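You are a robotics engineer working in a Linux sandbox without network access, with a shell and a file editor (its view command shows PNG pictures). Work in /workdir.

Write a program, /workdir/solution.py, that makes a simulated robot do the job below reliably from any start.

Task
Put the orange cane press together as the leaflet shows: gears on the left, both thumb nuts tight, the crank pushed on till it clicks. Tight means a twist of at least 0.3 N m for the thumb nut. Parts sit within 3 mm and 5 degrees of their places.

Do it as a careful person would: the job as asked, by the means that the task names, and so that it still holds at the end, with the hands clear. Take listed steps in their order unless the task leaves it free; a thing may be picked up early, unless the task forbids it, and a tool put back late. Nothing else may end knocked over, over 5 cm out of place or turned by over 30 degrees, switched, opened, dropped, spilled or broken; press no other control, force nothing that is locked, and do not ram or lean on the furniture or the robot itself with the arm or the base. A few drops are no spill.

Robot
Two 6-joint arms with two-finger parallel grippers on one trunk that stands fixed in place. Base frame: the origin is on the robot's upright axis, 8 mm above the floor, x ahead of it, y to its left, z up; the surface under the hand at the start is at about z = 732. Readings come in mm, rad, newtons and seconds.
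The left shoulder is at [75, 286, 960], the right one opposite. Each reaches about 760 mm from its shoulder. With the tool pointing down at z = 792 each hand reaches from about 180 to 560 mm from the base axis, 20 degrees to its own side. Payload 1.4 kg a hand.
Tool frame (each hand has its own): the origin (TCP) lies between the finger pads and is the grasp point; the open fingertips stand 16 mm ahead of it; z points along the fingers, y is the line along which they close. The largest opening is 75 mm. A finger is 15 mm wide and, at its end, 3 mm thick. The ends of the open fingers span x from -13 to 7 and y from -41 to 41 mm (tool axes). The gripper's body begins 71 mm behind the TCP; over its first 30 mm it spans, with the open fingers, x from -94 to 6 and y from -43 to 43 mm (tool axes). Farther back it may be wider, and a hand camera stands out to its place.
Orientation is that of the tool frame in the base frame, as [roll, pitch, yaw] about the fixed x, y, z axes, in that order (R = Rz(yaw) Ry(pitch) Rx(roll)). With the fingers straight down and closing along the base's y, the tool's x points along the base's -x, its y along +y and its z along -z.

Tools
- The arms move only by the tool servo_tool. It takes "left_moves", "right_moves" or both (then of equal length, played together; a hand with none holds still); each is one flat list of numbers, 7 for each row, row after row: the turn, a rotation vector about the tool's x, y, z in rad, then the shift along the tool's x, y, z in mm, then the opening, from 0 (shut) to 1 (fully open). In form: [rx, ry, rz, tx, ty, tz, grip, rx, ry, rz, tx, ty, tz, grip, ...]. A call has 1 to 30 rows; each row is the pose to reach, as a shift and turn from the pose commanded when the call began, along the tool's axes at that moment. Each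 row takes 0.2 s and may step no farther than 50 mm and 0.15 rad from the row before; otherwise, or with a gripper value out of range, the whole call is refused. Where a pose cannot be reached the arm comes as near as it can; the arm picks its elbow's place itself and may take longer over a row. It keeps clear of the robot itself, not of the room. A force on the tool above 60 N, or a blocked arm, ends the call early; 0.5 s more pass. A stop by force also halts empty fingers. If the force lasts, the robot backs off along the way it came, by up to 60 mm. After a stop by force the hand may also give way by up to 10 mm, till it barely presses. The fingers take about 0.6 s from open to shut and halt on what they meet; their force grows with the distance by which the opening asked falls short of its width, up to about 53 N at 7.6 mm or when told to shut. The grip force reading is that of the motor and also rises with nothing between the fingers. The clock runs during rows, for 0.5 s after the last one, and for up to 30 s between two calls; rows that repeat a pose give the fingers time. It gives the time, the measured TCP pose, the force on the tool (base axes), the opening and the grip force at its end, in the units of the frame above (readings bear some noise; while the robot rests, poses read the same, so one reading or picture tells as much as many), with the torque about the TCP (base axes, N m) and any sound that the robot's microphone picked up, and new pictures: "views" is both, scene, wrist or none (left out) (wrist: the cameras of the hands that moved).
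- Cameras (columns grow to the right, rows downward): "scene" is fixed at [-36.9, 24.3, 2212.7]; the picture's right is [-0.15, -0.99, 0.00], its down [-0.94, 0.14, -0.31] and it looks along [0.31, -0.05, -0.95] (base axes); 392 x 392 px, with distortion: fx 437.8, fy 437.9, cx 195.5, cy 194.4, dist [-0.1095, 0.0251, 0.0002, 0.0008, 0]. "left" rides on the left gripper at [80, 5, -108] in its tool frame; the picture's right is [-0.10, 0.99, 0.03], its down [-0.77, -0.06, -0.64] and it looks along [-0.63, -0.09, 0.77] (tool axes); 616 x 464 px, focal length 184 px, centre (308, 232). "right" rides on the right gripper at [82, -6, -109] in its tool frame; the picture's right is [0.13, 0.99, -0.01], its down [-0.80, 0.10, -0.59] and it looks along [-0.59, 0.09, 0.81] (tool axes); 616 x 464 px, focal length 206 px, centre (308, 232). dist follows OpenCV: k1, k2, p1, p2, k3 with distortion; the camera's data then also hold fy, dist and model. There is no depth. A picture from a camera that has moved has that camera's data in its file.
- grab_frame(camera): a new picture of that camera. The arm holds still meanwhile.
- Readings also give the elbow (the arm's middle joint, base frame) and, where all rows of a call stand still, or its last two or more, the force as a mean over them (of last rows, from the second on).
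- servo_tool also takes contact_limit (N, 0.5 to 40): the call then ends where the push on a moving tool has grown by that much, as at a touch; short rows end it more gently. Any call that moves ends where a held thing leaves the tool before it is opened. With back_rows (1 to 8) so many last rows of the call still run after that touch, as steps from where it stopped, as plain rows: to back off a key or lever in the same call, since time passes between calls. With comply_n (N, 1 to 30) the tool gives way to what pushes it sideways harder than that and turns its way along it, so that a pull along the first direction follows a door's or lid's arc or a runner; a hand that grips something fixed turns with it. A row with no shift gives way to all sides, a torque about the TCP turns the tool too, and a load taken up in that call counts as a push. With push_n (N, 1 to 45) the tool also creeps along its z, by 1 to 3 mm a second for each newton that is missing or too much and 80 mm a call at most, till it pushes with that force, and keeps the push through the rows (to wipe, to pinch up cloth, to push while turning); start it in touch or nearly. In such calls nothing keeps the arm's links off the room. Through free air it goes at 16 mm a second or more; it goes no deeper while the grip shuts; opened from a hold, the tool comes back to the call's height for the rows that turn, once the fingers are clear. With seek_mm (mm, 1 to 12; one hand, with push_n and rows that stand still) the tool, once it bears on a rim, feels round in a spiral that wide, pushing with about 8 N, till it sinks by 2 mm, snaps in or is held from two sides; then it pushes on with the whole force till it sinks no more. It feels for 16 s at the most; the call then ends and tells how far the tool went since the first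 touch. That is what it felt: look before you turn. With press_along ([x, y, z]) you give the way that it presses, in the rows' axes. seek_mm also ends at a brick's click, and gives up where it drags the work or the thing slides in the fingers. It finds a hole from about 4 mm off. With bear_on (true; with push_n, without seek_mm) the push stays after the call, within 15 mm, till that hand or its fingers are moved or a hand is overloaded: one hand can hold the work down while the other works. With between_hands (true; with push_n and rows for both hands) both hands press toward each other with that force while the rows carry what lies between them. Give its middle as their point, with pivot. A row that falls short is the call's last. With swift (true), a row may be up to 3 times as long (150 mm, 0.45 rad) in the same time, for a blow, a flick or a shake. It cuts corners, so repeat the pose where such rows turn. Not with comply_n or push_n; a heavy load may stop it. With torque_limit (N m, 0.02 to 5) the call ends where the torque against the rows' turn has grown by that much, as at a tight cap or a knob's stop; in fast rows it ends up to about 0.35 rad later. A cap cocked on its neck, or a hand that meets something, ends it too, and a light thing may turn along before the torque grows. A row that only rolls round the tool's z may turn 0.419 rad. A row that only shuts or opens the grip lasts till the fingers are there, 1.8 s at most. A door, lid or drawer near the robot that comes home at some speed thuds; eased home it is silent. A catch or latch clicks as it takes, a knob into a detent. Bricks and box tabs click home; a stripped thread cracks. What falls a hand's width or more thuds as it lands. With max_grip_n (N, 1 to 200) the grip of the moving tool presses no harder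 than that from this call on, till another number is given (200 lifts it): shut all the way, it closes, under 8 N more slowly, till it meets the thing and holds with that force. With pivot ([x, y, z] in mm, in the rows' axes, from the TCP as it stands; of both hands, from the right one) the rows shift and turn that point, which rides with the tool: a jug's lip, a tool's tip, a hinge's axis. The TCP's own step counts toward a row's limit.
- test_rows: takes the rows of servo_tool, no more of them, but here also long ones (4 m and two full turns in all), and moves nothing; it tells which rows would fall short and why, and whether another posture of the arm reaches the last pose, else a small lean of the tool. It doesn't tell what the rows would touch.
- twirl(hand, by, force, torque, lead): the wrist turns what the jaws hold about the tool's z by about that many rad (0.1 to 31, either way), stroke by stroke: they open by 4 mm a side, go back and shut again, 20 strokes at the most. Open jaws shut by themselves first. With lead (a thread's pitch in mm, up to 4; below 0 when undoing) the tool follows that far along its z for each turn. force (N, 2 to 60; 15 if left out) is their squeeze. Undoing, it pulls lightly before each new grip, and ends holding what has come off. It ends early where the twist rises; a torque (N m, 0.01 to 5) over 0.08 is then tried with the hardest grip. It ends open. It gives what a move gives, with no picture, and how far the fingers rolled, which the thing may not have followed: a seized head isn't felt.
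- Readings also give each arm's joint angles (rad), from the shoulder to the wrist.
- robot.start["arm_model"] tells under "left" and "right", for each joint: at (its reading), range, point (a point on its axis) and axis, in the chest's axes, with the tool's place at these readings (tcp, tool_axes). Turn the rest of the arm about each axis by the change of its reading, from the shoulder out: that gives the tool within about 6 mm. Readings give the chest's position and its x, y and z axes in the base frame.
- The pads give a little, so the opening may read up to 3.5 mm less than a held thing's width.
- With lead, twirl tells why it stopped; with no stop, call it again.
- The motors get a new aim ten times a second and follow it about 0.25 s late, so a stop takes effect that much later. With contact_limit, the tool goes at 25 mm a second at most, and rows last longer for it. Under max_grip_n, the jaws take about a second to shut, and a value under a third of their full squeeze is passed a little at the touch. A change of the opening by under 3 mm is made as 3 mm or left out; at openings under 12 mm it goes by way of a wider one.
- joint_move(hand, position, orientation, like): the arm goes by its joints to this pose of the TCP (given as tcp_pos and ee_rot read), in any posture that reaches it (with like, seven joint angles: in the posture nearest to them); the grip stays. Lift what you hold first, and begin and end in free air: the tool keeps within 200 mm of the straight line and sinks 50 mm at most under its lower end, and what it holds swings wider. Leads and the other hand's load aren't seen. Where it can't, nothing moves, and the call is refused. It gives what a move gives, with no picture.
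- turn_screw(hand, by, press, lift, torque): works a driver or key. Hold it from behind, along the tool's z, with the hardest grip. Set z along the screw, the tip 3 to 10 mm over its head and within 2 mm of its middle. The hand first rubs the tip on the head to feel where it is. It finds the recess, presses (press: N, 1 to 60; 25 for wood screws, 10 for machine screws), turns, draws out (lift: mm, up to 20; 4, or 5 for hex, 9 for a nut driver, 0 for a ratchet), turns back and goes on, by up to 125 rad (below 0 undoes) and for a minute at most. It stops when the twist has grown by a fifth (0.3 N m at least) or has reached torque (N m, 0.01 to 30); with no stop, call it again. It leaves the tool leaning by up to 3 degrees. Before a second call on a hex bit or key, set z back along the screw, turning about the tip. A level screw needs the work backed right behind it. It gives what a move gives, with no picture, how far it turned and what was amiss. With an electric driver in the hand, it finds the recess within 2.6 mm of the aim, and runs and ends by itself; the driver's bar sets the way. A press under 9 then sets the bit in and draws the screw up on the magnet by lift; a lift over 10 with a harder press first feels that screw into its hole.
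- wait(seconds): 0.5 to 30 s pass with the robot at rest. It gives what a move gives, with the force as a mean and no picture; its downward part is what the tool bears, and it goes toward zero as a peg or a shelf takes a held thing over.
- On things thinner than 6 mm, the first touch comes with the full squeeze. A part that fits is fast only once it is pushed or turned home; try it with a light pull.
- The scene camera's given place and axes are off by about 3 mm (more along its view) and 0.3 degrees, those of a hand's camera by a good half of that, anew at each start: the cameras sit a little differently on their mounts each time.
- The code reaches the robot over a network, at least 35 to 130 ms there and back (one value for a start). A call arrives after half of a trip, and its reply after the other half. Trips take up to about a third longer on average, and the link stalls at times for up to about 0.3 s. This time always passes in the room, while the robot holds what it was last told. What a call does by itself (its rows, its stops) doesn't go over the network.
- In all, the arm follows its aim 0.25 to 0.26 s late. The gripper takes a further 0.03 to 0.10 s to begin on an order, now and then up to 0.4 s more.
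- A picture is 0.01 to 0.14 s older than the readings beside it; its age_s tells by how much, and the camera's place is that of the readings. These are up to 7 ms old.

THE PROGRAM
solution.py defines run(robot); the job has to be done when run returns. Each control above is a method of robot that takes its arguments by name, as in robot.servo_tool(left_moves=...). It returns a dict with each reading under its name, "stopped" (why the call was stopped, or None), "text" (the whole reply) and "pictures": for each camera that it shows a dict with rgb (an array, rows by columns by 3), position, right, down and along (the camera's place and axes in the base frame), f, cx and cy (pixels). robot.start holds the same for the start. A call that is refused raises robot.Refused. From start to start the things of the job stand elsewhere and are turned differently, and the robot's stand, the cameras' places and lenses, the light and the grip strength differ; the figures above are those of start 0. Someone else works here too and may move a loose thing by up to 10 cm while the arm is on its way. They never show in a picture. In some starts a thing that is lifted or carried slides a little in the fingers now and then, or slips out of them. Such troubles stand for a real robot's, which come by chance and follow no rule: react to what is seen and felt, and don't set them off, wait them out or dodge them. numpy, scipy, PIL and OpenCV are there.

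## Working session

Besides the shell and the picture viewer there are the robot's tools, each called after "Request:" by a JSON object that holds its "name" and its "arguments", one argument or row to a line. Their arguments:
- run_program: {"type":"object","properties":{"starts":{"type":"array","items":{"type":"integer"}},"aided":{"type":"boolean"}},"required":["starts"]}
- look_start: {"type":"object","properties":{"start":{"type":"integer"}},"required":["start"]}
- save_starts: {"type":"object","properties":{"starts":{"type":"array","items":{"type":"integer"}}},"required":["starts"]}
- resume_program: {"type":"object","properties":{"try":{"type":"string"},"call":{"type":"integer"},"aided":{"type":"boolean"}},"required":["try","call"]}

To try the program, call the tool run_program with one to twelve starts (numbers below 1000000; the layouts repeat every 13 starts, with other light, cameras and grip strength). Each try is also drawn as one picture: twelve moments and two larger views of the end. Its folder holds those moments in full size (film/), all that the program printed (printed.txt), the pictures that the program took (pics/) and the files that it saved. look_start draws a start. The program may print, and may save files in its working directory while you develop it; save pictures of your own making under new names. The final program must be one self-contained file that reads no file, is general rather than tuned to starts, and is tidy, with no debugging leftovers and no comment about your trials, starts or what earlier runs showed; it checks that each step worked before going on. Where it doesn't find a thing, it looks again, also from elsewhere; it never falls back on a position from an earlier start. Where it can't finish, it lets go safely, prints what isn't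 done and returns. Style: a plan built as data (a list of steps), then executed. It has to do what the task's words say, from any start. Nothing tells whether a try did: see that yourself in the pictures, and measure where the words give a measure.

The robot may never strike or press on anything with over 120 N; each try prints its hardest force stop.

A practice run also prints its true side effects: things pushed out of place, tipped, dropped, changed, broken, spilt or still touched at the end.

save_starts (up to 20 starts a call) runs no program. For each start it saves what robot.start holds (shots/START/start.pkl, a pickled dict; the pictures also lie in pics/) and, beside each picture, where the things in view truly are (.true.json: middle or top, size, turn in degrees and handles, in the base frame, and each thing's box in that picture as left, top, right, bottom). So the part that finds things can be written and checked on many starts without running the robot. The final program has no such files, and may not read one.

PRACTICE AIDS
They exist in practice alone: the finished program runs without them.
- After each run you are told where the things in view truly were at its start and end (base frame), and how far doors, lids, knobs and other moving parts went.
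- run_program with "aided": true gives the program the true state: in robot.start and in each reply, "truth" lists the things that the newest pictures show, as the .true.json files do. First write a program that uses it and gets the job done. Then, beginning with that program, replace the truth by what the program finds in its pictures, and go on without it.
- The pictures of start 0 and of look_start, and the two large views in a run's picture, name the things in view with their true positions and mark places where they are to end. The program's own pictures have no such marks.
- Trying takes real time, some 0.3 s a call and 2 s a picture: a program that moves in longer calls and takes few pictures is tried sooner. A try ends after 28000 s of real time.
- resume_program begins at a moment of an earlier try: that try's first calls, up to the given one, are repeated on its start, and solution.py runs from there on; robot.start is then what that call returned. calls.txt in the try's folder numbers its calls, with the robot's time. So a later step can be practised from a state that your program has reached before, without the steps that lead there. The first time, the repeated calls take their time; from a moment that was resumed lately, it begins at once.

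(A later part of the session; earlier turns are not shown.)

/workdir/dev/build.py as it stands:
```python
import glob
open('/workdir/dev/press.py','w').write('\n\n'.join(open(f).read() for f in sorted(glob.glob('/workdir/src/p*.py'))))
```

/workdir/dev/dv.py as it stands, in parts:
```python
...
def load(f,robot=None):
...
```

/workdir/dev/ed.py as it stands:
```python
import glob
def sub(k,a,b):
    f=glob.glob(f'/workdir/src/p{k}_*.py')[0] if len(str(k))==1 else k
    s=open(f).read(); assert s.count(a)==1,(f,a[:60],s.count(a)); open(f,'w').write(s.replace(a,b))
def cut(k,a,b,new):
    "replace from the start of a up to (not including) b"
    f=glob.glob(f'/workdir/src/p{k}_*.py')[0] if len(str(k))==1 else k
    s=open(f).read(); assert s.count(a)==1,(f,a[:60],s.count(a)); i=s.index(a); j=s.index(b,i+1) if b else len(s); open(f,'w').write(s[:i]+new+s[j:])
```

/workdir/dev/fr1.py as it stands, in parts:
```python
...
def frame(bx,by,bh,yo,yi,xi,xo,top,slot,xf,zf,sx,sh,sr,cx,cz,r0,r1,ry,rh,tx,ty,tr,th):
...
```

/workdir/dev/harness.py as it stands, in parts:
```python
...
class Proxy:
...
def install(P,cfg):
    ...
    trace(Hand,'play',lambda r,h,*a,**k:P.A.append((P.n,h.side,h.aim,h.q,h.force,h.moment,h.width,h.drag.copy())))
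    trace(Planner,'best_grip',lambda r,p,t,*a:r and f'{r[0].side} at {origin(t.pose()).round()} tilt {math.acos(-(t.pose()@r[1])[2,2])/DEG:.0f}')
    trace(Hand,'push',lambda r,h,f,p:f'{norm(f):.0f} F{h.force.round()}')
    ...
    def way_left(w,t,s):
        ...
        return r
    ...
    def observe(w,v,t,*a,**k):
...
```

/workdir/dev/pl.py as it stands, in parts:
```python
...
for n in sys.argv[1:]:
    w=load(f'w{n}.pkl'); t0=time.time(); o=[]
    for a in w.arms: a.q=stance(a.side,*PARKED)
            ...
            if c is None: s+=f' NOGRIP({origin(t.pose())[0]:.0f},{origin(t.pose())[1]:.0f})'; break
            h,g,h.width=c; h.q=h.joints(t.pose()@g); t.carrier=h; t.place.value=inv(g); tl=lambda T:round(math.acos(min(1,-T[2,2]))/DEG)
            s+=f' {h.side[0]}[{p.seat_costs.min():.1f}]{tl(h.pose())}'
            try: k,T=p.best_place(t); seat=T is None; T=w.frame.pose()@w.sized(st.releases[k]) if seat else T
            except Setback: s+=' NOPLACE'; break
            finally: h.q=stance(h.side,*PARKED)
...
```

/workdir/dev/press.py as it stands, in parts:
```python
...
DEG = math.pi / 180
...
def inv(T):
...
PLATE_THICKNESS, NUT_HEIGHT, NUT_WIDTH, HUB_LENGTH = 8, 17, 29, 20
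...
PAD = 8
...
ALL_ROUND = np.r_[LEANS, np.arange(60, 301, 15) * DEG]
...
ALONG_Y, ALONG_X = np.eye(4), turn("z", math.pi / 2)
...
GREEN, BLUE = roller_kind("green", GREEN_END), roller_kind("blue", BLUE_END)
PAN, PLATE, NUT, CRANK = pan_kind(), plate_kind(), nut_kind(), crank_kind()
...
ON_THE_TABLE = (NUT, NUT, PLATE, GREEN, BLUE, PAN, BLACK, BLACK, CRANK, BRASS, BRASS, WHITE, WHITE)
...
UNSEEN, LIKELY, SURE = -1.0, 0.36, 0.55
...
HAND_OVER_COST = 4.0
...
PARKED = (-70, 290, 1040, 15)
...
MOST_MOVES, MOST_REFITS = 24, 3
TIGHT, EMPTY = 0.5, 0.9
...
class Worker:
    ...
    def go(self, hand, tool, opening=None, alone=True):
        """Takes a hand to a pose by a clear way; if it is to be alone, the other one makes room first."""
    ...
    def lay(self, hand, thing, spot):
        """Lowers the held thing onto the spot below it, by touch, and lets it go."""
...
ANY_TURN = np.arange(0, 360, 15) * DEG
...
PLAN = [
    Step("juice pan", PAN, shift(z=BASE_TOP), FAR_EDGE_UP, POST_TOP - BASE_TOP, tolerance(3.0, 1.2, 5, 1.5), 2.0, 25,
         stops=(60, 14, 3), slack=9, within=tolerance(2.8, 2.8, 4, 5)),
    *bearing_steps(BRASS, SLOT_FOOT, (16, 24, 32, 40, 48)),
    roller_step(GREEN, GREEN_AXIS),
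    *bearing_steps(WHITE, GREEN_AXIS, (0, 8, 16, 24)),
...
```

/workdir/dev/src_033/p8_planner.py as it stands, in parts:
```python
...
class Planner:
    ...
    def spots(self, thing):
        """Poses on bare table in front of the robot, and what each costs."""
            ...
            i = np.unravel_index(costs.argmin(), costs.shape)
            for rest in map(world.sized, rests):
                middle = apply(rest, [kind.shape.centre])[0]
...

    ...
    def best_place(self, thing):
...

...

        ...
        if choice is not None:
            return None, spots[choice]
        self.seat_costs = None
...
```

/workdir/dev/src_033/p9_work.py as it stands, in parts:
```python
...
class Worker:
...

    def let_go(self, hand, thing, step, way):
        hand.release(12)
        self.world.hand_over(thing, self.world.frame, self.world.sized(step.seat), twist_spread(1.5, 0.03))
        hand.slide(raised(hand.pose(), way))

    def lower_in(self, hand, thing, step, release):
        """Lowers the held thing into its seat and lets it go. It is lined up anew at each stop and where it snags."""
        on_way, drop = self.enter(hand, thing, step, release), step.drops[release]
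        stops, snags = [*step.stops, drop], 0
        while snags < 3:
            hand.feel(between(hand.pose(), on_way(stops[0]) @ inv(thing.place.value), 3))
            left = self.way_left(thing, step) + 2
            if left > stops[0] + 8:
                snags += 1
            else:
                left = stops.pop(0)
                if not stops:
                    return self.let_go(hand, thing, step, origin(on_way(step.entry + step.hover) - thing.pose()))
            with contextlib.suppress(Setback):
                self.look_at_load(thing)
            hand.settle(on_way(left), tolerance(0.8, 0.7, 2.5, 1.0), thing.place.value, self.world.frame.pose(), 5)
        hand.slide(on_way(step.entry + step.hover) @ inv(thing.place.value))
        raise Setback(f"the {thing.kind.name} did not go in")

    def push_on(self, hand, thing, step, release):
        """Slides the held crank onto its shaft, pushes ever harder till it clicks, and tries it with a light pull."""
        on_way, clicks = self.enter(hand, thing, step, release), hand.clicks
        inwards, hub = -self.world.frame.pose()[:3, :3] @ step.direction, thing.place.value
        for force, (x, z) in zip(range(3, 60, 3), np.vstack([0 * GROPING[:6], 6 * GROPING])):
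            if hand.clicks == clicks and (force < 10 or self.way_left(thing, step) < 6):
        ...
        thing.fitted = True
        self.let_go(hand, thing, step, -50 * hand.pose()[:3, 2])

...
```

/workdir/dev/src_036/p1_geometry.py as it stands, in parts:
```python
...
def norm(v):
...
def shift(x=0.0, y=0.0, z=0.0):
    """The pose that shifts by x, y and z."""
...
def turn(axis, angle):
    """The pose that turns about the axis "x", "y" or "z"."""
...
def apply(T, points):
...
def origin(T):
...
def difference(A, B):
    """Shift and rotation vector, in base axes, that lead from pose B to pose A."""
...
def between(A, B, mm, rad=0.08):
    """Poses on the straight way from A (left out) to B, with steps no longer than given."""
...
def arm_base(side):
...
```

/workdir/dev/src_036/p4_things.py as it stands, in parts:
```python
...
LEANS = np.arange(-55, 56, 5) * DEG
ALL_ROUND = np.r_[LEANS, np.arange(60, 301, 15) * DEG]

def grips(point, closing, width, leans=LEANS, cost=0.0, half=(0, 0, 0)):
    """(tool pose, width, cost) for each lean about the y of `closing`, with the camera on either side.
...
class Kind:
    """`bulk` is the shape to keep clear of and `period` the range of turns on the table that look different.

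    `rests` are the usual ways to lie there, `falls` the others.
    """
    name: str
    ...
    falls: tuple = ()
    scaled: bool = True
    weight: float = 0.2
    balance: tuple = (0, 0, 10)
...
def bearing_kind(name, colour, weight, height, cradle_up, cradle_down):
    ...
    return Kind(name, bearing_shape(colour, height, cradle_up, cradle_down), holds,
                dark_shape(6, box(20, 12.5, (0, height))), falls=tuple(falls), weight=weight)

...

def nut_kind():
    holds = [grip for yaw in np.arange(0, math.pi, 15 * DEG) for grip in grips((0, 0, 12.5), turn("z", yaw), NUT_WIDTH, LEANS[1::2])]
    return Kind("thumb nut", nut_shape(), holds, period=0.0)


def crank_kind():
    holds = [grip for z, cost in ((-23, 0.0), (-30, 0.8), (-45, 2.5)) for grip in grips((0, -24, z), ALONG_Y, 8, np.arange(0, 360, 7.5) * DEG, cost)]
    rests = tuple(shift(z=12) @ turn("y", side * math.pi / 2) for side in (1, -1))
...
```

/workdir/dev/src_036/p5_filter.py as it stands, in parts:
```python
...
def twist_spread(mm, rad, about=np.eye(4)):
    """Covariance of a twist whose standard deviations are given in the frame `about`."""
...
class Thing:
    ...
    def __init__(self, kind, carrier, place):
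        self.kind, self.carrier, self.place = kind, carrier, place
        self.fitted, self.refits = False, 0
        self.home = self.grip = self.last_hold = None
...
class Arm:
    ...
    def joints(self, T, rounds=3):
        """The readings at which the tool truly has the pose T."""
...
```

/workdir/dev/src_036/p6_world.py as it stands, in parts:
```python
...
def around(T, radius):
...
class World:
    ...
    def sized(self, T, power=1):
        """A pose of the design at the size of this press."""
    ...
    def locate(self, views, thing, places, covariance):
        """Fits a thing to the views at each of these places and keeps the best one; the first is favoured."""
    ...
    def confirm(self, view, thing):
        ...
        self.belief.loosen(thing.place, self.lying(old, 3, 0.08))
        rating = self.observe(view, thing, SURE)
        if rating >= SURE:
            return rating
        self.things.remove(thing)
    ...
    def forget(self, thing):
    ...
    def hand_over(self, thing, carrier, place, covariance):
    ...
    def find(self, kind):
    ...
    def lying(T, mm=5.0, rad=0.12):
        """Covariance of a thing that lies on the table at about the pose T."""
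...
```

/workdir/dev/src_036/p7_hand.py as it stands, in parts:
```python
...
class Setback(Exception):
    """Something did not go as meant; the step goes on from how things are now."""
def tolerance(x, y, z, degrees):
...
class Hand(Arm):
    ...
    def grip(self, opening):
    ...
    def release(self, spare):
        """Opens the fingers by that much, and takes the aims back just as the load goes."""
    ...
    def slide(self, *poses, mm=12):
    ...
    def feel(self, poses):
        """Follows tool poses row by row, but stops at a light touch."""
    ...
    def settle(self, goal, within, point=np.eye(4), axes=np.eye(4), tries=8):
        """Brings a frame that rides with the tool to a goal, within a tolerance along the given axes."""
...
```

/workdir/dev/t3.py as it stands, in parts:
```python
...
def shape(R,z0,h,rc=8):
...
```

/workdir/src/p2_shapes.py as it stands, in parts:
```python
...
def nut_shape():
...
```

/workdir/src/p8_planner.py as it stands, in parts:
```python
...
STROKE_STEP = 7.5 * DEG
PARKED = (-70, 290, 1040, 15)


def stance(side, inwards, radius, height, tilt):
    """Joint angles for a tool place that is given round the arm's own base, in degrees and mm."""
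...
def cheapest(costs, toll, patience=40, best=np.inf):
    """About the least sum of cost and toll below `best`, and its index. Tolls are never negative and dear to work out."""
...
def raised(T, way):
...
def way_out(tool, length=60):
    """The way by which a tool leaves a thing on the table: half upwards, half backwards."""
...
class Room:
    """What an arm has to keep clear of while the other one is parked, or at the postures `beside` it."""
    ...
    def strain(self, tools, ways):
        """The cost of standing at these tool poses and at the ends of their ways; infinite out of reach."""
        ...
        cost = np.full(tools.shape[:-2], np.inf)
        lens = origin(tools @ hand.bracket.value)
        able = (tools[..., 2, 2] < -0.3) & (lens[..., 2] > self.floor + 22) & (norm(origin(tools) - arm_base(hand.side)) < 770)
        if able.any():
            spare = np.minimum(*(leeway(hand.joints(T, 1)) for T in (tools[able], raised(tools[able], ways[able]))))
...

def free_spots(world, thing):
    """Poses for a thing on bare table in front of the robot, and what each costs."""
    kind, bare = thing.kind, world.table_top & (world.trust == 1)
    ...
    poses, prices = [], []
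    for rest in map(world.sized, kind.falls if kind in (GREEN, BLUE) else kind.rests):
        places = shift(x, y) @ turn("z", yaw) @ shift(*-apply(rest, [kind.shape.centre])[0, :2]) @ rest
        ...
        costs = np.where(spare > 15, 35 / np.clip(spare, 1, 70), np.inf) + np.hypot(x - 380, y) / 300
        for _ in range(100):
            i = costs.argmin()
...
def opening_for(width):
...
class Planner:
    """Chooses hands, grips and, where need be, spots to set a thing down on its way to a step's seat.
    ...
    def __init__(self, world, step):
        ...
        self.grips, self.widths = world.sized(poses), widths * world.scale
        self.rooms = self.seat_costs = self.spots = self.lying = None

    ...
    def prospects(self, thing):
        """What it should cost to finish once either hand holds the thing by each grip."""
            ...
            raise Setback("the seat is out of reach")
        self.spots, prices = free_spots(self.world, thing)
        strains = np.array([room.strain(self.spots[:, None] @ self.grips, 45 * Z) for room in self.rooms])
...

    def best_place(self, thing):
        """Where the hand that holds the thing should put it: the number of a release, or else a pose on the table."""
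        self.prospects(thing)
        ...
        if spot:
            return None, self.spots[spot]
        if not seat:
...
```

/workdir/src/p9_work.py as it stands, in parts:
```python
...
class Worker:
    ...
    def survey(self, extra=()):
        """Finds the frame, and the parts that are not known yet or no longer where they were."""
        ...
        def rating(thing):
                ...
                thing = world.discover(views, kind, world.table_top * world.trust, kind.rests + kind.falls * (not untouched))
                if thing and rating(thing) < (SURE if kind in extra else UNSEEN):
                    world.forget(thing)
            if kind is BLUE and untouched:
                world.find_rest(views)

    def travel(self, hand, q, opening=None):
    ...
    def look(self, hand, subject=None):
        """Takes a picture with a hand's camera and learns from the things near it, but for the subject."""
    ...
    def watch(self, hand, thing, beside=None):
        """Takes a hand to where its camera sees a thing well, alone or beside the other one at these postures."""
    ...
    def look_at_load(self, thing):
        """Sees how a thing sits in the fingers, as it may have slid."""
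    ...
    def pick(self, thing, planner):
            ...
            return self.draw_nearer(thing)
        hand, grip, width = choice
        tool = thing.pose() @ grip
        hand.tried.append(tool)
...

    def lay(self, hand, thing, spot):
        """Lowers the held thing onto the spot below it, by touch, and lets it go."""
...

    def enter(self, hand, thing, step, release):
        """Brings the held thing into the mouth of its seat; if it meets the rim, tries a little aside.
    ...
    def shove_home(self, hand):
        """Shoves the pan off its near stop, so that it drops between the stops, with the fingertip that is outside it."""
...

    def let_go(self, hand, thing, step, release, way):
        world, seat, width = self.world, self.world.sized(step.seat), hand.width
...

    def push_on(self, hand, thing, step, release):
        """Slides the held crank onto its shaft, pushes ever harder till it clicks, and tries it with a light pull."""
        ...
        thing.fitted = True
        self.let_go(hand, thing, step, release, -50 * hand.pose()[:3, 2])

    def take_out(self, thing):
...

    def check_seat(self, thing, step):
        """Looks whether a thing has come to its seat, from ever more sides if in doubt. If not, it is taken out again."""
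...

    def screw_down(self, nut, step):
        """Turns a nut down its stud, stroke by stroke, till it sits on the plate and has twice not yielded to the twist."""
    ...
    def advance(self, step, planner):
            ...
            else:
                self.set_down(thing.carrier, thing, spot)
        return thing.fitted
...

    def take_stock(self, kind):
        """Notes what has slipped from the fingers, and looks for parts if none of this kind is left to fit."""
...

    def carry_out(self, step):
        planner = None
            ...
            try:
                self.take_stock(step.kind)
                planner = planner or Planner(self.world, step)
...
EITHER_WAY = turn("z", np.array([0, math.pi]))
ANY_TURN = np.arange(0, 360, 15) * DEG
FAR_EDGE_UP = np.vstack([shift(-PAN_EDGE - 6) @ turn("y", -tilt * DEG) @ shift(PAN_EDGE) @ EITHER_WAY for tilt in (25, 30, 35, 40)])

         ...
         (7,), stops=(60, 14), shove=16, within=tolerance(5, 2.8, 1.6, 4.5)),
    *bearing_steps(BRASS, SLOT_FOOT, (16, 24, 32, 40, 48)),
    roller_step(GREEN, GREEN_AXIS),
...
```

```bash
cd /workdir/dev; cat > e1.py <<'E'
from ed import *
sub(4,'np.arange(60, 301, 15) * DEG]','np.arange(60, 301, 10) * DEG]\nANY_TURN = np.arange(0, 360, 15) * DEG')
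sub(9,'ANY_TURN = np.arange(0, 360, 15) * DEG\n','')
sub(4,'''    `rests` are the usual ways to lie there, `falls` the others.
''','''    `rests` are the usual ways to lie there and `falls` the others. Let go within `tip` of one, the thing drops into it.
    `turns` leave it as it was.
''')
sub(4,'''    scaled: bool = True
''','''    tip: float = 0.0
    turns: tuple = (np.eye(4),)
    scaled: bool = True
''')
sub(4,'falls=tuple(falls), weight=weight)','falls=tuple(falls), tip=0.5 * math.atan2(25, height), weight=weight)')
cut(4,'def nut_kind','def crank_kind','''def nut_kind():
    holds = grips((0, 0, 9.5), ALONG_Y, NUT_WIDTH, ALL_ROUND, half=(1, 0, 3.5))
    falls = (shift(z=NUT_HEIGHT) @ turn("y", math.pi), *(shift(-side * 10, 0, NUT_WIDTH / 2) @ turn("y", side * math.pi / 2) for side in (1, -1)))
    return Kind("thumb nut", nut_shape(), holds, falls=falls, tip=22 * DEG, turns=turn("z", ANY_TURN))


''')
sub(8,'''def free_spots(world, thing):
    """Poses for a thing on bare table in front of the robot, and what each costs."""''','''def free_spots(world, thing, rests):
    """Poses for a thing on bare table in front of the robot, and what each costs."""''')
sub(8,'for rest in map(world.sized, kind.falls if kind in (GREEN, BLUE) else kind.rests):','for rest in map(world.sized, rests):')
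sub(8,'for _ in range(100):','for _ in range(100 if len(rests) < 3 else 48):')
sub(8,'self.rooms = self.seat_costs = self.spots = self.lying = None','self.rooms = self.seat_costs = self.spots = self.tips = self.lying = None')
cut(8,'        self.spots, prices = free_spots(','    def best_place(self, thing)','''        kind, pose = thing.kind, thing.pose() if thing.carrier is self.world.table else thing.home
        rests, self.tips = kind.falls if kind in (GREEN, BLUE) else kind.rests, np.zeros(1)
        if kind.tip and pose[2, 2] < 0.9:
            rests, self.tips = kind.rests + kind.falls, np.array([0, -kind.tip, kind.tip])
        self.spots, prices = free_spots(self.world, thing, rests)
        strains = np.array([self.laying(room, self.grips)[1] for room in self.rooms])
        held = self.seat_costs
        for _ in range(4):
            self.lying = (prices + HAND_OVER_COST)[:, None] + strains[..., 0] + (self.grip_costs + held)[:, None]
            held = np.minimum(self.seat_costs, (strains.min(-1) + self.lying.min((0, 2))[:, None]).min(1))
        return held

    def laying(self, room, grips):
        """The tool poses that set the thing down, by spot, grip and how far it is tipped, and their costs."""
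        tipped = grips[:, None] @ shift(z=PAD) @ turn("y", self.tips) @ shift(z=-PAD)
        tools = shift(z=12 * np.abs(self.tips)) @ self.spots[:, None, None] @ tipped
        return tools, room.strain(tools, 45 * Z) + 2 * np.abs(self.tips)

    def pick_toll(self, rooms, pose, h, g):
        tool = pose @ self.grips[g]
        return rooms[h].crowding(tool, way_out(tool), opening_for(self.widths[g]))

    def best_spot(self, room, grip, width, limit, patience):
        """The cost to finish by way of the best spot, if it is below the limit, and that spot with its tool pose."""
        (tools, strains), hoped = self.laying(room, grip[None]), self.lying.min((0, 2))

        def toll(i, *how):
            crowding = room.crowding(tools[i][how], way_out(tools[i][how]), opening_for(width))
            if np.isinf(crowding):
                return crowding
            return crowding + cheapest(self.lying[:, i], functools.partial(self.pick_toll, self.rooms, self.spots[i]), 20)[0] - hoped[i]

        cost, choice = cheapest(hoped[:, None, None] + strains, toll, patience, limit)
        return cost, choice and (self.spots[choice[0]], tools[choice])

    def best_grip(self, thing, favourites=()):
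        """The hand, the turn of the thing, the grip and its width by which to pick the thing up, or None."""
        held, poses = self.prospects(thing), thing.pose() @ thing.kind.turns
        tools = poses[:, None] @ self.grips
        rooms = [Room(self.world, hand) for hand in self.world.arms]
        strains = [room.strain(tools, way_out(tools)) + (room.hand not in favourites) / 2 for room in rooms]

        def toll(h, t, g):
            crowding = self.pick_toll(rooms, poses[t], h, g)
            if np.isinf(crowding):
                return crowding
            return crowding + self.best_spot(self.rooms[h], self.grips[g], self.widths[g], self.seat_costs[h, g], 8)[0] - held[h, g]

        _, choice = cheapest((held + self.grip_costs)[:, None] + strains, toll, 300)
        return choice and (self.world.arms[choice[0]], thing.kind.turns[choice[1]], self.grips[choice[2]], self.widths[choice[2]])

''')
sub(8,'or else a pose on the table.','or else a spot on the table.')
sub(8,'return None, self.spots[spot]','return None, spot')
sub(8,'''        lens = origin(tools @ hand.bracket.value)
        able = (tools[..., 2, 2] < -0.3) & (lens[..., 2] > self.floor + 22) & (norm(origin(tools) - arm_base(hand.side)) < 770)
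''','''        heights = tools[..., 2, :] @ np.c_[hand.bracket.value[:, 3], HEEL] - self.floor
        able = (tools[..., 2, 2] < -0.3) & (heights > (22, 3)).all(-1) & (norm(origin(tools) - arm_base(hand.side)) < 770)
''')
sub(8,'PARKED = (-70, 290, 1040, 15)','PARKED = (-70, 290, 1040, 15)\nHEEL = (-92, 0, -55, 1)')
sub(9,'''        hand, grip, width = choice
''','''        hand, same, grip, width = choice
        thing.place.value = thing.place.value @ same
''')
cut(9,'    def lay(self','    def enter(self','''    def lay(self, hand, thing, spot, pose):
        """Lowers the held thing to a pose below it, by touch, and lets it drop onto the spot."""
        world = self.world
        hand.feel(between(hand.pose(), pose @ inv(thing.place.value), 2))
        place = shift(*origin(thing.pose() - pose)[:2]) @ inv(world.table.pose()) @ spot
        hand.release(20)
        world.hand_over(thing, world.table, place, world.lying(place, 3, 0.08))
        hand.slide(raised(hand.pose(), way_out(hand.pose())))

    def set_down(self, hand, thing, spot, tool):
        pose, corners = tool @ thing.place.value, self.world.scale * thing.kind.shape.corners
        pose = shift(z=apply(spot, corners)[:, 2].min() - apply(pose, corners)[:, 2].min()) @ pose
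        self.go(hand, raised(pose, 45 * Z) @ inv(thing.place.value))
        self.look_at_load(thing)
        hand.feel(between(hand.pose(), raised(pose, 10 * Z) @ inv(thing.place.value), 4))
        if hand.settle(raised(pose, 7 * Z), tolerance(4, 4, 4, 1.5), thing.place.value, tries=3) > 2.5:
            self.world.trust[around(spot, 30)] *= 0.9
            hand.slide(raised(hand.pose(), 30 * Z))
            raise Setback("something lies in the way")
        self.lay(hand, thing, spot, pose)

    def put_back(self, thing):
        """Lays the held thing where it was taken from."""
        thing.place.value = inv(thing.grip)
        self.go(thing.carrier, raised(thing.home, way_out(thing.home @ thing.grip)) @ thing.grip)
        self.lay(thing.carrier, thing, thing.home, thing.home)

''')
sub('/workdir/dev/pl.py','h,g,h.width=c;','h,same,g,h.width=c; t.place.value=t.place.value@same; t.home=t.pose();')
sub('/workdir/dev/pl.py','if seat else T\n','if seat else T[0]\n')
E
python3 e1.py; python3 build.py; cat > plf.py <<'E'
"planning for fallen parts"
from dv import *
rng=np.random.default_rng(int(os.environ.get('SEED',0)))
for n in sys.argv[1:]:
    w=load(f'w{n}.pkl')
    for a in w.arms: a.q=stance(a.side,*PARKED)
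    for si,st in enumerate(PLAN):
        t=[t for t in w.find(st.kind) if not t.fitted][0]
        for fi,fall in enumerate(st.kind.falls if si in eval(os.environ.get('S','(2,5,8,11)')) else ()):
            if fi in ((2,) if st.kind is NUT else (1,3)): continue
            t0=time.time(); p=Planner(w,st); t.carrier=w.table; sp,pr=free_spots(w,t,[fall]); t.place.value=inv(w.table.pose())@sp[rng.choice(np.flatnonzero(np.isfinite(pr)))]
            s=f'{n} {st.title[6:11]} fall{fi} {origin(t.pose())[:2].round()}:'; tl=lambda T:round(math.acos(np.clip(-T[2,2],-1,1))/DEG)
            for leg in range(7):
                try: c=p.best_grip(t)
                except Setback: s+=' NOSEAT'; break
                if c is None: s+=' NOGRIP'; break
                h,same,g,h.width=c; t.place.value=t.place.value@same; t.home=t.pose(); h.q=h.joints(t.pose()@g); t.carrier=h; t.place.value=inv(g)
                s+=f' {h.side[0]}{tl(h.pose())}w{h.width:.0f}'
                try: k,T=p.best_place(t)
                except Setback: s+=' NOPLACE'; break
                finally: h.q=stance(h.side,*PARKED)
                if T is None: s+='>seat'; break
                s+=f'>{tl(T[1])}({180-tl(T[1]@inv(g))}/{180-tl(T[0])})'; t.carrier=w.table; t.place.value=inv(w.table.pose())@T[0]
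            print(s,f'{time.time()-t0:.0f}s',flush=True)
        t.carrier=w.frame; t.place.value=w.sized(st.seat); t.fitted=True
E
(python3 plf.py 4 > a.txt 2>&1 & python3 plf.py 5 > b.txt 2>&1; wait); cat a.txt b.txt
```

```text
4 brass fall0 [ 506. -330.]: r30w37>36(24/0) r20w23>seat 2s
4 brass fall2 [270. 326.]: l30w23>36(24/0) l20w23>seat 2s
4 brass fall4 [280. 320.]: l30w23>36(114/90) r30w23>36(24/0) r20w23>seat 3s
4 white fall0 [288. 280.]: l0w37>0(90/90) l35w37>41(14/0) l10w23>seat 3s
4 white fall2 [308. 280.]: r45w23>31(14/0) r15w23>seat 2s
4 black fall0 [500.  37.]: r35w37>37(18/0) r15w23>seat 2s
4 black fall2 [517.  20.]: NOGRIP 1s
4 black fall4 [480.   0.]: r30w23>42(108/90) l45w23>seat 3s
4 thumb fall0 [500. -60.]: r30w27>38(112/90) l45w27>seat 2s
4 thumb fall1 [476. 247.]: l10w27>10(90/90) r45w27>seat 1s
5 brass fall0 [586. 270.]: l35w41>31(24/0) r20w26>seat 2s
5 brass fall2 [289.  20.]: l0w26>0(90/90) l45w26>seat 3s
5 brass fall4 [380. 240.]: l30w26>36(114/90) l45w26>seat 3s
5 white fall0 [468. 180.]: l10w41>10(90/90) l35w41>41(14/0) r20w26>seat 2s
5 white fall2 [500. 148.]: l40w26>36(14/0) r20w26>seat 2s
5 black fall0 [352. 155.]: l10w41>10(90/90) l35w41>37(18/0) r20w26>seat 2s
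5 black fall2 [332. 135.]: r40w26>32(18/0) r20w26>seat 2s
5 black fall4 [340. 120.]: l40w26>32(108/90) l45w26>seat 3s
5 thumb fall0 [340. 120.]: l30w30>38(112/90) r45w30>seat 1s
5 thumb fall1 [476. 233.]: l38w30>seat 1s
```

```bash
cd /workdir/dev; cat > e1.py <<'E'
from ed import *
sub(9,'self.set_down(thing.carrier, thing, spot)','self.set_down(thing.carrier, thing, *spot)')
cut(9,'    def let_go(self','    def push_on(self','''    def let_go(self, hand, thing, step, way):
        hand.release(12)
        self.world.hand_over(thing, self.world.frame, self.world.sized(step.seat), twist_spread(1.5, 0.03))
        if step.shove:
            self.shove_home(hand)
        hand.slide(raised(hand.pose(), way))

    def lower_in(self, hand, thing, step, release):
        """Lowers the held thing into its seat and lets it go. It is lined up anew at each stop and where it snags."""
        drop, grip = step.drops[release], inv(thing.place.value)
        way, left_at = (step.entry + step.hover - drop) * Z, inv(step.seat) @ shift(step.shove, 0, -drop) @ step.releases[release]
        thing.last_hold = hand, self.world.sized(left_at) @ grip, way, grip, hand.width
        on_way, stops, snags = self.enter(hand, thing, step, release), [*step.stops, drop], 0
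        while snags < 3:
            hand.feel(between(hand.pose(), on_way(stops[0]) @ inv(thing.place.value), 3))
            left = self.way_left(thing, step) + 2
            if left > stops[0] + 8:
                snags, stops[-1] = snags + 1, step.drops.max()
            else:
                left = stops.pop(0)
                if not stops:
                    return self.let_go(hand, thing, step, way)
            with contextlib.suppress(Setback):
                self.look_at_load(thing)
            hand.settle(on_way(left), tolerance(0.8, 0.7, 2.5, 1.0), thing.place.value, self.world.frame.pose(), 5)
        hand.slide(on_way(step.entry + step.hover) @ inv(thing.place.value))
        raise Setback(f"the {thing.kind.name} did not go in")

''')
sub(9,'self.let_go(hand, thing, step, release, -50','self.let_go(hand, thing, step, -50')
cut(9,'    def check_seat(self','    def screw_down(self','''    def inspect(self, thing, step):
        """Looks for a thing on the way to its seat, from ever more sides if in doubt. Tells whether it is seen to sit amiss."""
        world, seat, views = self.world, self.world.sized(step.seat), []
        places = raised(seat, np.arange(0, step.entry, 7)[:, None] * step.direction)
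        for hand in 2 * sorted(self.hands, key=lambda hand: hand not in self.out[:1]):
            with contextlib.suppress(Setback):
                self.watch(hand, thing)
                views.append(self.look(hand, thing))
            seen = world.locate(views, thing, places, lambda _: twist_spread((1.5, 1.5, 2.5), 0.04)) >= LIKELY
            if seen and np.abs(difference(thing.place.value, seat) / step.within).max() < 1:
                return False
        if not seen:
            self.survey((thing.kind,))
            if len(world.find(thing.kind)) > ON_THE_TABLE.count(thing.kind):
                world.forget(thing)
                raise Setback(f"the {thing.kind.name} has fallen out")
        return seen

    def check_seat(self, thing, step):
        """Makes sure that a thing has come to its seat. If not, it is taken out again."""
        if self.inspect(thing, step) and thing.refits < MOST_REFITS:
            thing.refits += 1
            if self.take_out(thing):
                raise Setback(f"the {thing.kind.name} did not sit right")
        self.world.hand_over(thing, self.world.frame, self.world.sized(step.seat), twist_spread(0.5, 0.01))
        thing.fitted = True

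''')
cut(9,'    def take_stock(self','    def carry_out(self','''    def take_stock(self, step):
        """Looks for what has slipped from the fingers, and for parts if none of the step's kind is left to fit."""
        world, seat = self.world, self.world.sized(step.seat)
        for thing in self.held_things():
            if thing.carrier.width <= EMPTY:
                thing.carrier.release(12)
                if thing.last_hold and norm(origin(world.frame.pose() @ seat - thing.pose())[:2]) < 30:
                    world.hand_over(thing, world.frame, seat, twist_spread(1.5, 0.03))
                    self.inspect(thing, step)
                else:
                    world.forget(thing)
                    self.survey()
        if all(thing.fitted for thing in world.find(step.kind)):
            self.survey()

''')
sub(9,'self.take_stock(step.kind)','self.take_stock(step)')
sub(9,'''                if thing and rating(thing) < (SURE if kind in extra else UNSEEN):
                    world.forget(thing)
''','''                if thing and rating(thing) < (SURE if kind in extra else UNSEEN):
                    world.forget(thing)
                elif thing:
                    thing.has_fallen = not untouched
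''')
sub(5,'self.fitted, self.refits = False, 0','self.fitted, self.has_fallen, self.refits = False, False, 0')
sub(6,'''        rating = self.observe(view, thing, SURE)
        if rating >= SURE:
''','''        rating = UNSEEN if thing.has_fallen else self.observe(view, thing, SURE)
        if rating >= SURE:
''')
sub('/workdir/dev/harness.py','(t.pose()@r[1])[2,2]','(t.pose()@r[1]@r[2])[2,2]')
E
python3 e1.py; python3 build.py; (python3 pl.py 0 1 2 3 4 5 > a.txt 2>&1 & python3 pl.py 6 7 8 9 10 12 > b.txt 2>&1; wait); cat a.txt b.txt | sed -E 's/\[[0-9.]+\]//g' | cut -c1-420; echo "STEPS=[0]" > cfg.py
```

```text
0 juice p: r0>30d7 | L brass: l50>50d48 | R brass: r50>50d40 | green g: r31>31d5 | L white: r25>25d24 | R white: l5>5 r15>15d8 | blue ge: r21>21d1 | L black: l35>35d14 | R black: l15>15 r0>0d14 | top pla: r40>40d0 | L thumb: r0>0d8 | R thumb: r0>0d8 | crank: r15>15d0 22
1 juice p: r45>55d7 | L brass: r20>20 r10>10d32 | R brass: r35>35d40 | green g: r30>52d5 | L white: r10>10d16 | R white: r15>15d8 | blue ge: r13>13d1 | L black: l40>40d14 | R black: l15>15 r15>15d14 | top pla: r5>5d0 | L thumb: l30>30d8 | R thumb: r30>30d8 | crank: r23>23d0 21
2 juice p: r0>30d7 | L brass: NOGRIP(493,136) | R brass: r20>20d48 | green g: r20>20d1 | L white: l40>40d24 | R white: l20>20 r25>25d8 | blue ge: r13>25d5 | L black: r15>15d14 | R black: l15>15 r10>10d14 | top pla: NOGRIP(670,-71) | L thumb: r25>25d8 | R thumb: r30>30d8 | crank: l8>8 r22>22d0 20
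3 juice p: r0>30d7 | L brass: l0>0 l50>50d48 | R brass: l45>45 r15>15d48 | green g: r13>68d1 | L white: l30>30d24 | R white: r55>55d8 | blue ge: r13>13d1 | L black: l30>30d14 | R black: l55>55d14 | top pla: l50>50d0 | L thumb: r15>15d8 | R thumb: r30>30d8 | crank: l7>8 r23>22d0 22
4 juice p: l5>30d7 | L brass: l0>0d32 | R brass: l15>15 l20>20d40 | green g: r30>41d1 | L white: l15>15 l5>5d8 | R white: l15>15d8 | blue ge: r21>21d1 | L black: l0>0d14 | R black: l15>15d14 | top pla: l20>20d0 | L thumb: l10>10d8 | R thumb: NOGRIP(212,38) | crank: l15>15 l15>15d0 25
5 juice p: l15>29d7 | L brass: NOGRIP(375,309) | R brass: r20>20d48 | green g: r13>68d1 | L white: l40>40d24 | R white: l45>45d8 | blue ge: r21>21 l20>25d1 | L black: l20>20d14 | R black: r30>30d14 | top pla: l35>35d0 | L thumb: l20>20d8 | R thumb: r20>20d8 | crank: r15>15d0 20
6 juice p: r15>29d7 | L brass: r50>50d48 | R brass: r50>50d48 | green g: r21>21 r21>30d5 | L white: l10>10 r25>25d24 | R white: l15>15 r30>30d8 | blue ge: r40>40 r20>25d1 | L black: r35>35d14 | R black: r30>30d14 | top pla: l40>40d0 | L thumb: l20>20d8 | R thumb: r35>35d8 | crank: r22>22d0 19
7 juice p: l20>31d7 | L brass: r10>10d48 | R brass: r35>35d40 | green g: r20>20 l20>35d5 | L white: r10>10 r5>5d8 | R white: l5>5 r15>15d8 | blue ge: r13>12d5 | L black: l30>30d14 | R black: r45>45d14 | top pla: r5>5d0 | L thumb: r0>0d8 | R thumb: r0>0d8 | crank: r15>15d0 24
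8 juice p: l0>30d7 | L brass: l5>5d32 | R brass: l20>20d48 | green g: r21>29d5 | L white: l15>15 l5>5d8 | R white: l25>25d8 | blue ge: r10>18d1 | L black: l5>5d14 | R black: l30>30d14 | top pla: l30>30d0 | L thumb: l0>0d8 | R thumb: r15>15d8 | crank: r0>15d0 22
9 juice p: l15>29d7 | L brass: l50>50d48 | R brass: r20>20d48 | green g: r30>52d5 | L white: l35>35d24 | R white: l10>10 r20>20d8 | blue ge: r21>22d1 | L black: l10>10 r25>25d14 | R black: r50>50d14 | top pla: NOGRIP(668,41) | L thumb: r15>15d8 | R thumb: l45>45d8 | crank: r23>23d0 20
10 juice p: r5>30d7 | L brass: r0>0 l50>50d48 | R brass: r20>20d40 | green g: r21>30d5 | L white: r20>20d24 | R white: l15>15 r15>15d8 | blue ge: r18>18d1 | L black: l5>5 r15>15d14 | R black: l5>5 r20>20d14 | top pla: r25>25d0 | L thumb: r35>35d8 | R thumb: r25>25d8 | crank: l30>30 r23>22d0 20
12 juice p: r0>30d7 | L brass: l15>15 r5>5d40 | R brass: r15>15d48 | green g: r20>20d1 | L white: r10>10d16 | R white: r25>25d8 | blue ge: r21>21d1 | L black: l25>25d14 | R black: r45>45d14 | top pla: NOGRIP(705,-16) | L thumb: r15>15d8 | R thumb: l45>45d8 | crank: r22>22d0 21
```

```bash
cd /workdir/dev; python3 - <<'E'
from ed import *
sub(9,'(16, 24, 32, 40, 48)','(24, 32, 40, 48, 56, 64)')
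E
python3 build.py; N=3 python3 pl.py 0 2 3 5 6 9 10 | cut -c1-200; cat > t9.py <<'E'
from dv import *
w=load('w4.pkl')
for a in w.arms: a.q=stance(a.side,*PARKED)
t=[t for t in w.find(NUT) if origin(t.pose())[1]<100][0]; p=Planner(w,PLAN[11]); held=p.prospects(t); print(origin(t.pose()),origin(w.frame.pose()))
poses=t.pose()@NUT.turns; tools=poses[:,None]@p.grips
for h,a in enumerate(w.arms):
    r=Room(w,a); s=r.strain(tools,way_out(tools)); print(a.side,np.isfinite(s).sum(),np.isfinite(held[h]).sum())
    ok=[]
    for k,i in enumerate(np.argsort(s,axis=None)[:np.isfinite(s).sum()]):
        i=np.unravel_index(i,s.shape); c=r.crowding(tools[i],way_out(tools[i]),45)
        if np.isfinite(c): ok.append((k,round(float(s[i]),1),round(float(c),1),round(float(held[h,i[1]]),1)))
    print(len(ok),ok[:8])
E
python3 t9.py
```

```text
0 juice p: r[1.1]0>30d7 | L brass: r[2.3]25>25d64 | R brass: r[2.7]50>50d40 6
2 juice p: r[1.1]0>30d7 | L brass: l[4.0]40>40d64 | R brass: r[3.0]20>20d48 5
3 juice p: r[1.2]0>30d7 | L brass: l[3.9]0>0 r[3.9]15>15d64 | R brass: l[2.9]45>45 r[2.9]15>15d48 7
5 juice p: l[1.1]15>29d7 | L brass: l[4.4]35>35d64 | R brass: r[3.1]20>20d48 6
6 juice p: r[1.1]15>29d7 | L brass: r[4.5]20>20d64 | R brass: r[3.3]50>50d48 5
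9 juice p: l[1.2]15>29d7 | L brass: l[4.1]30>30d64 | R brass: r[2.9]20>20d48 6
10 juice p: r[1.2]5>30d7 | L brass: r[3.9]20>20d64 | R brass: r[2.7]20>20d40 6
[212.46  37.99 741.19] [350.97  59.38 741.06]
left 524 52
6 [(286, 0.3, 1.5, 0.7), (287, 0.3, 1.5, 0.7), (382, 0.4, 0.6, 0.8), (383, 0.4, 0.6, 0.8), (486, 1.2, 4.2, 0.9), (487, 1.2, 4.2, 0.9)]
right 490 54
2 [(426, 0.9, 3.6, 0.7), (427, 0.9, 3.6, 0.7)]
```

```bash
cd /workdir/dev; python3 - <<'E'
from ed import *
sub(4,'turns=turn("z", ANY_TURN))','turns=turn("z", ANY_TURN[:12]))')
sub(8,'+ strains, toll, 300)','+ strains, toll, 1200)')
E
python3 build.py; python3 pl.py 4 9 | cut -c250-520
```

```text
op pla: l[0.2]20>20d0 | L thumb: l[0.6]10>10d8 | R thumb: l[0.7]25>25d8 | crank: l[0.7]15>15 l[0.7]15>15d0 25
0d14 | top pla: NOGRIP(668,41) | L thumb: r[0.9]15>15d8 | R thumb: l[0.9]45>45d8 | crank: r[0.9]23>23d0 20
```

Request:
{"name": "run_program", "arguments": {
  "starts": [133,134,135,137,138,139],
  "aided": true
}}

```text
start 133: the program ran to its end; ended at 146 s after 68 calls; force stops 0; side effects: none; picture: runs/037_start133/film.png
truly, at the start (base frame, mm): juice pan middle [394.0, -353.0, 749.0], turned -89.0 degrees; brass bearing middle [683.0, 176.0, 748.0], turned 147.0 degrees; brass bearing middle [315.0, 195.0, 748.0], turned -114.0 degrees; white bearing middle [499.0, 360.0, 760.0], turned 79.0 degrees; white bearing middle [393.0, 287.0, 760.0], turned -175.0 degrees; black bearing middle [621.0, 315.0, 754.0], turned -108.0 degrees; black bearing middle [400.0, 215.0, 754.0], turned -39.0 degrees; green gear roller middle [542.0, -333.0, 770.0], turned -68.0 degrees; blue gear roller middle [596.0, -289.0, 770.0], turned -52.0 degrees; top plate middle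 [524.0, 78.0, 752.0], turned -25.0 degrees; thumb nut middle [342.0, -91.0, 745.0], turned 83.0 degrees; thumb nut middle [384.0, -185.0, 745.0], turned 97.0 degrees; press crank middle [331.0, 56.0, 749.0], turned 37.0 degrees; roller rest middle [569.0, -311.0, 745.0], turned -39.0 degrees; press leaflet middle [840.0, -264.0, 870.0], turned -89.0 degrees
truly, at the end (base frame, mm): juice pan middle [467.0, -94.0, 760.0], turned -89.0 degrees; brass bearing middle [683.0, 176.0, 748.0], turned 147.0 degrees; brass bearing middle [315.0, 195.0, 748.0], turned -114.0 degrees; white bearing middle [499.0, 360.0, 760.0], turned 79.0 degrees; white bearing middle [393.0, 287.0, 760.0], turned -175.0 degrees; black bearing middle [621.0, 315.0, 754.0], turned -108.0 degrees; black bearing middle [400.0, 215.0, 754.0], turned -39.0 degrees; green gear roller middle [542.0, -333.0, 770.0], turned -68.0 degrees; blue gear roller middle [596.0, -289.0, 770.0], turned -52.0 degrees; top plate middle [524.0, 78.0, 752.0], turned -25.0 degrees; thumb nut middle [342.0, -91.0, 745.0], turned 83.0 degrees; thumb nut middle [384.0, -185.0, 745.0], turned 97.0 degrees; press crank middle [331.0, 56.0, 749.0], turned 37.0 degrees; roller rest middle [569.0, -311.0, 745.0], turned -39.0 degrees

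start 134: the program ran to its end; ended at 209 s after 111 calls; force stops 0; side effects: none; picture: runs/037_start134/film.png
truly, at the start (base frame, mm): juice pan middle [250.0, 247.0, 751.0], turned -103.0 degrees; brass bearing middle [562.0, 362.0, 750.0], turned -164.0 degrees; brass bearing middle [245.0, -30.0, 750.0], turned 150.0 degrees; white bearing middle [459.0, 44.0, 762.0], turned -64.0 degrees; white bearing middle [475.0, 311.0, 762.0], turned 11.0 degrees; black bearing middle [370.0, 389.0, 756.0], turned -112.0 degrees; black bearing middle [437.0, 242.0, 756.0], turned -43.0 degrees; green gear roller middle [361.0, -184.0, 771.0], turned -90.0 degrees; blue gear roller middle [432.0, -172.0, 771.0], turned -104.0 degrees; top plate middle [588.0, 159.0, 754.0], turned -86.0 degrees; thumb nut middle [233.0, 161.0, 748.0], turned -133.0 degrees; thumb nut middle [215.0, 37.0, 748.0], turned -88.0 degrees; press crank middle [226.0, -142.0, 751.0], turned -178.0 degrees; roller rest middle [396.0, -178.0, 749.0], turned -70.0 degrees; press leaflet middle [684.0, -200.0, 873.0], turned -85.0 degrees
truly, at the end (base frame, mm): juice pan middle [356.0, 59.0, 762.0], turned 89.0 degrees; brass bearing middle [562.0, 362.0, 750.0], turned -164.0 degrees; brass bearing middle [245.0, -30.0, 750.0], turned 150.0 degrees; white bearing middle [459.0, 44.0, 762.0], turned -64.0 degrees; white bearing middle [475.0, 311.0, 762.0], turned 11.0 degrees; black bearing middle [370.0, 389.0, 756.0], turned -112.0 degrees; black bearing middle [437.0, 242.0, 756.0], turned -43.0 degrees; green gear roller middle [361.0, -184.0, 771.0], turned -90.0 degrees; blue gear roller middle [432.0, -172.0, 771.0], turned -104.0 degrees; top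 plate middle [588.0, 159.0, 754.0], turned -86.0 degrees; thumb nut middle [233.0, 161.0, 748.0], turned -133.0 degrees; thumb nut middle [215.0, 37.0, 748.0], turned -88.0 degrees; press crank middle [226.0, -142.0, 751.0], turned -178.0 degrees; roller rest middle [396.0, -178.0, 749.0], turned -70.0 degrees; press leaflet middle [684.0, -200.0, 873.0], turned -85.0 degrees

start 135: the program ran to its end; ended at 171 s after 80 calls; force stops 0; side effects: none; picture: runs/037_start135/film.png
truly, at the start (base frame, mm): juice pan middle [380.0, 173.0, 756.0], turned 179.0 degrees; brass bearing middle [378.0, 307.0, 755.0], turned -67.0 degrees; brass bearing middle [283.0, 176.0, 755.0], turned 161.0 degrees; white bearing middle [367.0, 365.0, 768.0], turned 174.0 degrees; white bearing middle [711.0, 255.0, 768.0], turned -74.0 degrees; black bearing middle [478.0, 282.0, 761.0], turned 88.0 degrees; black bearing middle [297.0, 262.0, 761.0], turned 5.0 degrees; green gear roller middle [558.0, -261.0, 779.0], turned -43.0 degrees; blue gear roller middle [619.0, -219.0, 779.0], turned -48.0 degrees; top plate middle [636.0, 133.0, 759.0], turned 65.0 degrees; thumb nut middle [353.0, 18.0, 753.0], turned 94.0 degrees; thumb nut middle [315.0, -142.0, 753.0], turned -105.0 degrees; press crank middle [370.0, -266.0, 756.0], turned 170.0 degrees; roller rest middle [588.0, -240.0, 753.0], turned -44.0 degrees; press leaflet middle [831.0, -233.0, 876.0], turned -79.0 degrees
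truly, at the end (base frame, mm): juice pan middle [482.0, -42.0, 769.0], turned 91.0 degrees; brass bearing middle [378.0, 307.0, 755.0], turned -67.0 degrees; brass bearing middle [283.0, 176.0, 755.0], turned 161.0 degrees; white bearing middle [367.0, 365.0, 768.0], turned 174.0 degrees; white bearing middle [711.0, 255.0, 768.0], turned -74.0 degrees; black bearing middle [478.0, 282.0, 761.0], turned 88.0 degrees; black bearing middle [297.0, 262.0, 761.0], turned 5.0 degrees; green gear roller middle [558.0, -261.0, 779.0], turned -43.0 degrees; blue gear roller middle [619.0, -219.0, 779.0], turned -48.0 degrees; top plate middle [636.0, 133.0, 759.0], turned 65.0 degrees; thumb nut middle [353.0, 18.0, 753.0], turned 94.0 degrees; thumb nut middle [315.0, -142.0, 753.0], turned -105.0 degrees; press crank middle [370.0, -266.0, 756.0], turned 170.0 degrees; roller rest middle [588.0, -240.0, 753.0], turned -44.0 degrees

start 137: the program ran to its end; ended at 146 s after 68 calls; force stops 0; side effects: none; picture: runs/037_start137/film.png
truly, at the start (base frame, mm): juice pan middle [386.0, 97.0, 745.0], turned -14.0 degrees; brass bearing middle [310.0, -176.0, 745.0], turned 24.0 degrees; brass bearing middle [455.0, 50.0, 745.0], turned 164.0 degrees; white bearing middle [281.0, 274.0, 756.0], turned -137.0 degrees; white bearing middle [309.0, -282.0, 756.0], turned 104.0 degrees; black bearing middle [521.0, 228.0, 750.0], turned 9.0 degrees; black bearing middle [375.0, 289.0, 750.0], turned -45.0 degrees; green gear roller middle [457.0, -378.0, 768.0], turned 23.0 degrees; blue gear roller middle [523.0, -362.0, 768.0], turned 24.0 degrees; top plate middle [558.0, -79.0, 748.0], turned -85.0 degrees; thumb nut middle [358.0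, -18.0, 742.0], turned 153.0 degrees; thumb nut middle [272.0, -123.0, 742.0], turned -135.0 degrees; press crank middle [320.0, -399.0, 745.0], turned 171.0 degrees; roller rest middle [490.0, -370.0, 744.0], turned -65.0 degrees
truly, at the end (base frame, mm): juice pan middle [403.0, -168.0, 757.0], turned -96.0 degrees; brass bearing middle [310.0, -176.0, 745.0], turned 24.0 degrees; brass bearing middle [455.0, 50.0, 745.0], turned 164.0 degrees; white bearing middle [309.0, -282.0, 756.0], turned 104.0 degrees; black bearing middle [521.0, 228.0, 750.0], turned 9.0 degrees; black bearing middle [375.0, 289.0, 750.0], turned -45.0 degrees; green gear roller middle [457.0, -378.0, 768.0], turned 23.0 degrees; blue gear roller middle [523.0, -362.0, 768.0], turned 24.0 degrees; top plate middle [558.0, -79.0, 748.0], turned -85.0 degrees; thumb nut middle [358.0, -18.0, 742.0], turned 153.0 degrees; thumb nut middle [272.0, -123.0, 742.0], turned -135.0 degrees; press crank middle [320.0, -399.0, 745.0], turned 171.0 degrees; roller rest middle [490.0, -370.0, 744.0], turned -65.0 degrees

start 138: the program ran to its end; ended at 143 s after 67 calls; force stops 0; side effects: none; picture: runs/037_start138/film.png
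truly, at the start (base frame, mm): juice pan middle [278.0, 196.0, 745.0], turned -96.0 degrees; brass bearing middle [316.0, 488.0, 744.0], turned -47.0 degrees; brass bearing middle [462.0, 275.0, 744.0], turned -85.0 degrees; white bearing middle [387.0, 391.0, 756.0], turned -156.0 degrees; white bearing middle [427.0, 116.0, 756.0], turned -81.0 degrees; black bearing middle [315.0, 40.0, 750.0], turned 46.0 degrees; black bearing middle [481.0, 147.0, 750.0], turned -150.0 degrees; green gear roller middle [474.0, -254.0, 766.0], turned -71.0 degrees; blue gear roller middle [546.0, -240.0, 766.0], turned -68.0 degrees; top plate middle [647.0, 164.0, 748.0], turned -32.0 degrees; thumb nut middle [245.0, 92.0, 742.0], turned -104.0 degrees; thumb nut middle [302.0, -65.0, 742.0], turned -159.0 degrees; press crank middle [281.0, -199.0, 745.0], turned 175.0 degrees; roller rest middle [510.0, -247.0, 742.0], turned -68.0 degrees; press leaflet middle [749.0, -223.0, 866.0], turned -98.0 degrees
truly, at the end (base frame, mm): juice pan middle [421.0, -12.0, 757.0], turned 89.0 degrees; brass bearing middle [316.0, 488.0, 744.0], turned -47.0 degrees; brass bearing middle [462.0, 275.0, 744.0], turned -85.0 degrees; white bearing middle [387.0, 391.0, 756.0], turned -156.0 degrees; white bearing middle [427.0, 116.0, 756.0], turned -81.0 degrees; black bearing middle [315.0, 40.0, 750.0], turned 46.0 degrees; black bearing middle [481.0, 147.0, 750.0], turned -150.0 degrees; green gear roller middle [474.0, -254.0, 766.0], turned -71.0 degrees; blue gear roller middle [546.0, -240.0, 766.0], turned -68.0 degrees; top plate middle [647.0, 164.0, 748.0], turned -32.0 degrees; thumb nut middle [245.0, 92.0, 742.0], turned -104.0 degrees; thumb nut middle [302.0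, -65.0, 742.0], turned -159.0 degrees; press crank middle [281.0, -199.0, 745.0], turned 175.0 degrees; roller rest middle [510.0, -247.0, 742.0], turned -68.0 degrees

start 139: the program ran to its end; ended at 160 s after 73 calls; force stops 0; side effects: none; picture: runs/037_start139/film.png
truly, at the start (base frame, mm): juice pan middle [426.0, 135.0, 742.0], turned -93.0 degrees; brass bearing middle [416.0, -86.0, 741.0], turned 40.0 degrees; brass bearing middle [420.0, -186.0, 741.0], turned 77.0 degrees; white bearing middle [347.0, 337.0, 753.0], turned -119.0 degrees; white bearing middle [565.0, 142.0, 753.0], turned -179.0 degrees; black bearing middle [405.0, 265.0, 747.0], turned -167.0 degrees; black bearing middle [346.0, 240.0, 747.0], turned 87.0 degrees; green gear roller middle [524.0, -278.0, 763.0], turned -87.0 degrees; blue gear roller middle [599.0, -283.0, 763.0], turned -84.0 degrees; top plate middle [676.0, 46.0, 745.0], turned 104.0 degrees; thumb nut middle [385.0, -12.0, 739.0], turned 175.0 degrees; thumb nut middle [437.0, 410.0, 739.0], turned -91.0 degrees; press crank middle [392.0, -310.0, 742.0], turned 172.0 degrees
truly, at the end (base frame, mm): juice pan middle [517.0, -75.0, 754.0], turned -85.0 degrees; brass bearing middle [416.0, -86.0, 741.0], turned 40.0 degrees; brass bearing middle [420.0, -186.0, 741.0], turned 77.0 degrees; white bearing middle [347.0, 337.0, 753.0], turned -119.0 degrees; white bearing middle [565.0, 142.0, 753.0], turned -179.0 degrees; black bearing middle [405.0, 265.0, 747.0], turned -167.0 degrees; black bearing middle [346.0, 240.0, 747.0], turned 87.0 degrees; green gear roller middle [524.0, -278.0, 763.0], turned -87.0 degrees; blue gear roller middle [599.0, -283.0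, 763.0], turned -84.0 degrees; top plate middle [676.0, 46.0, 745.0], turned 104.0 degrees; thumb nut middle [385.0, -12.0, 739.0], turned 175.0 degrees; thumb nut middle [437.0, 410.0, 739.0], turned -91.0 degrees; press crank middle [392.0, -310.0, 742.0], turned 172.0 degrees; roller rest middle [562.0, -280.0, 739.0], turned -84.0 degrees
```

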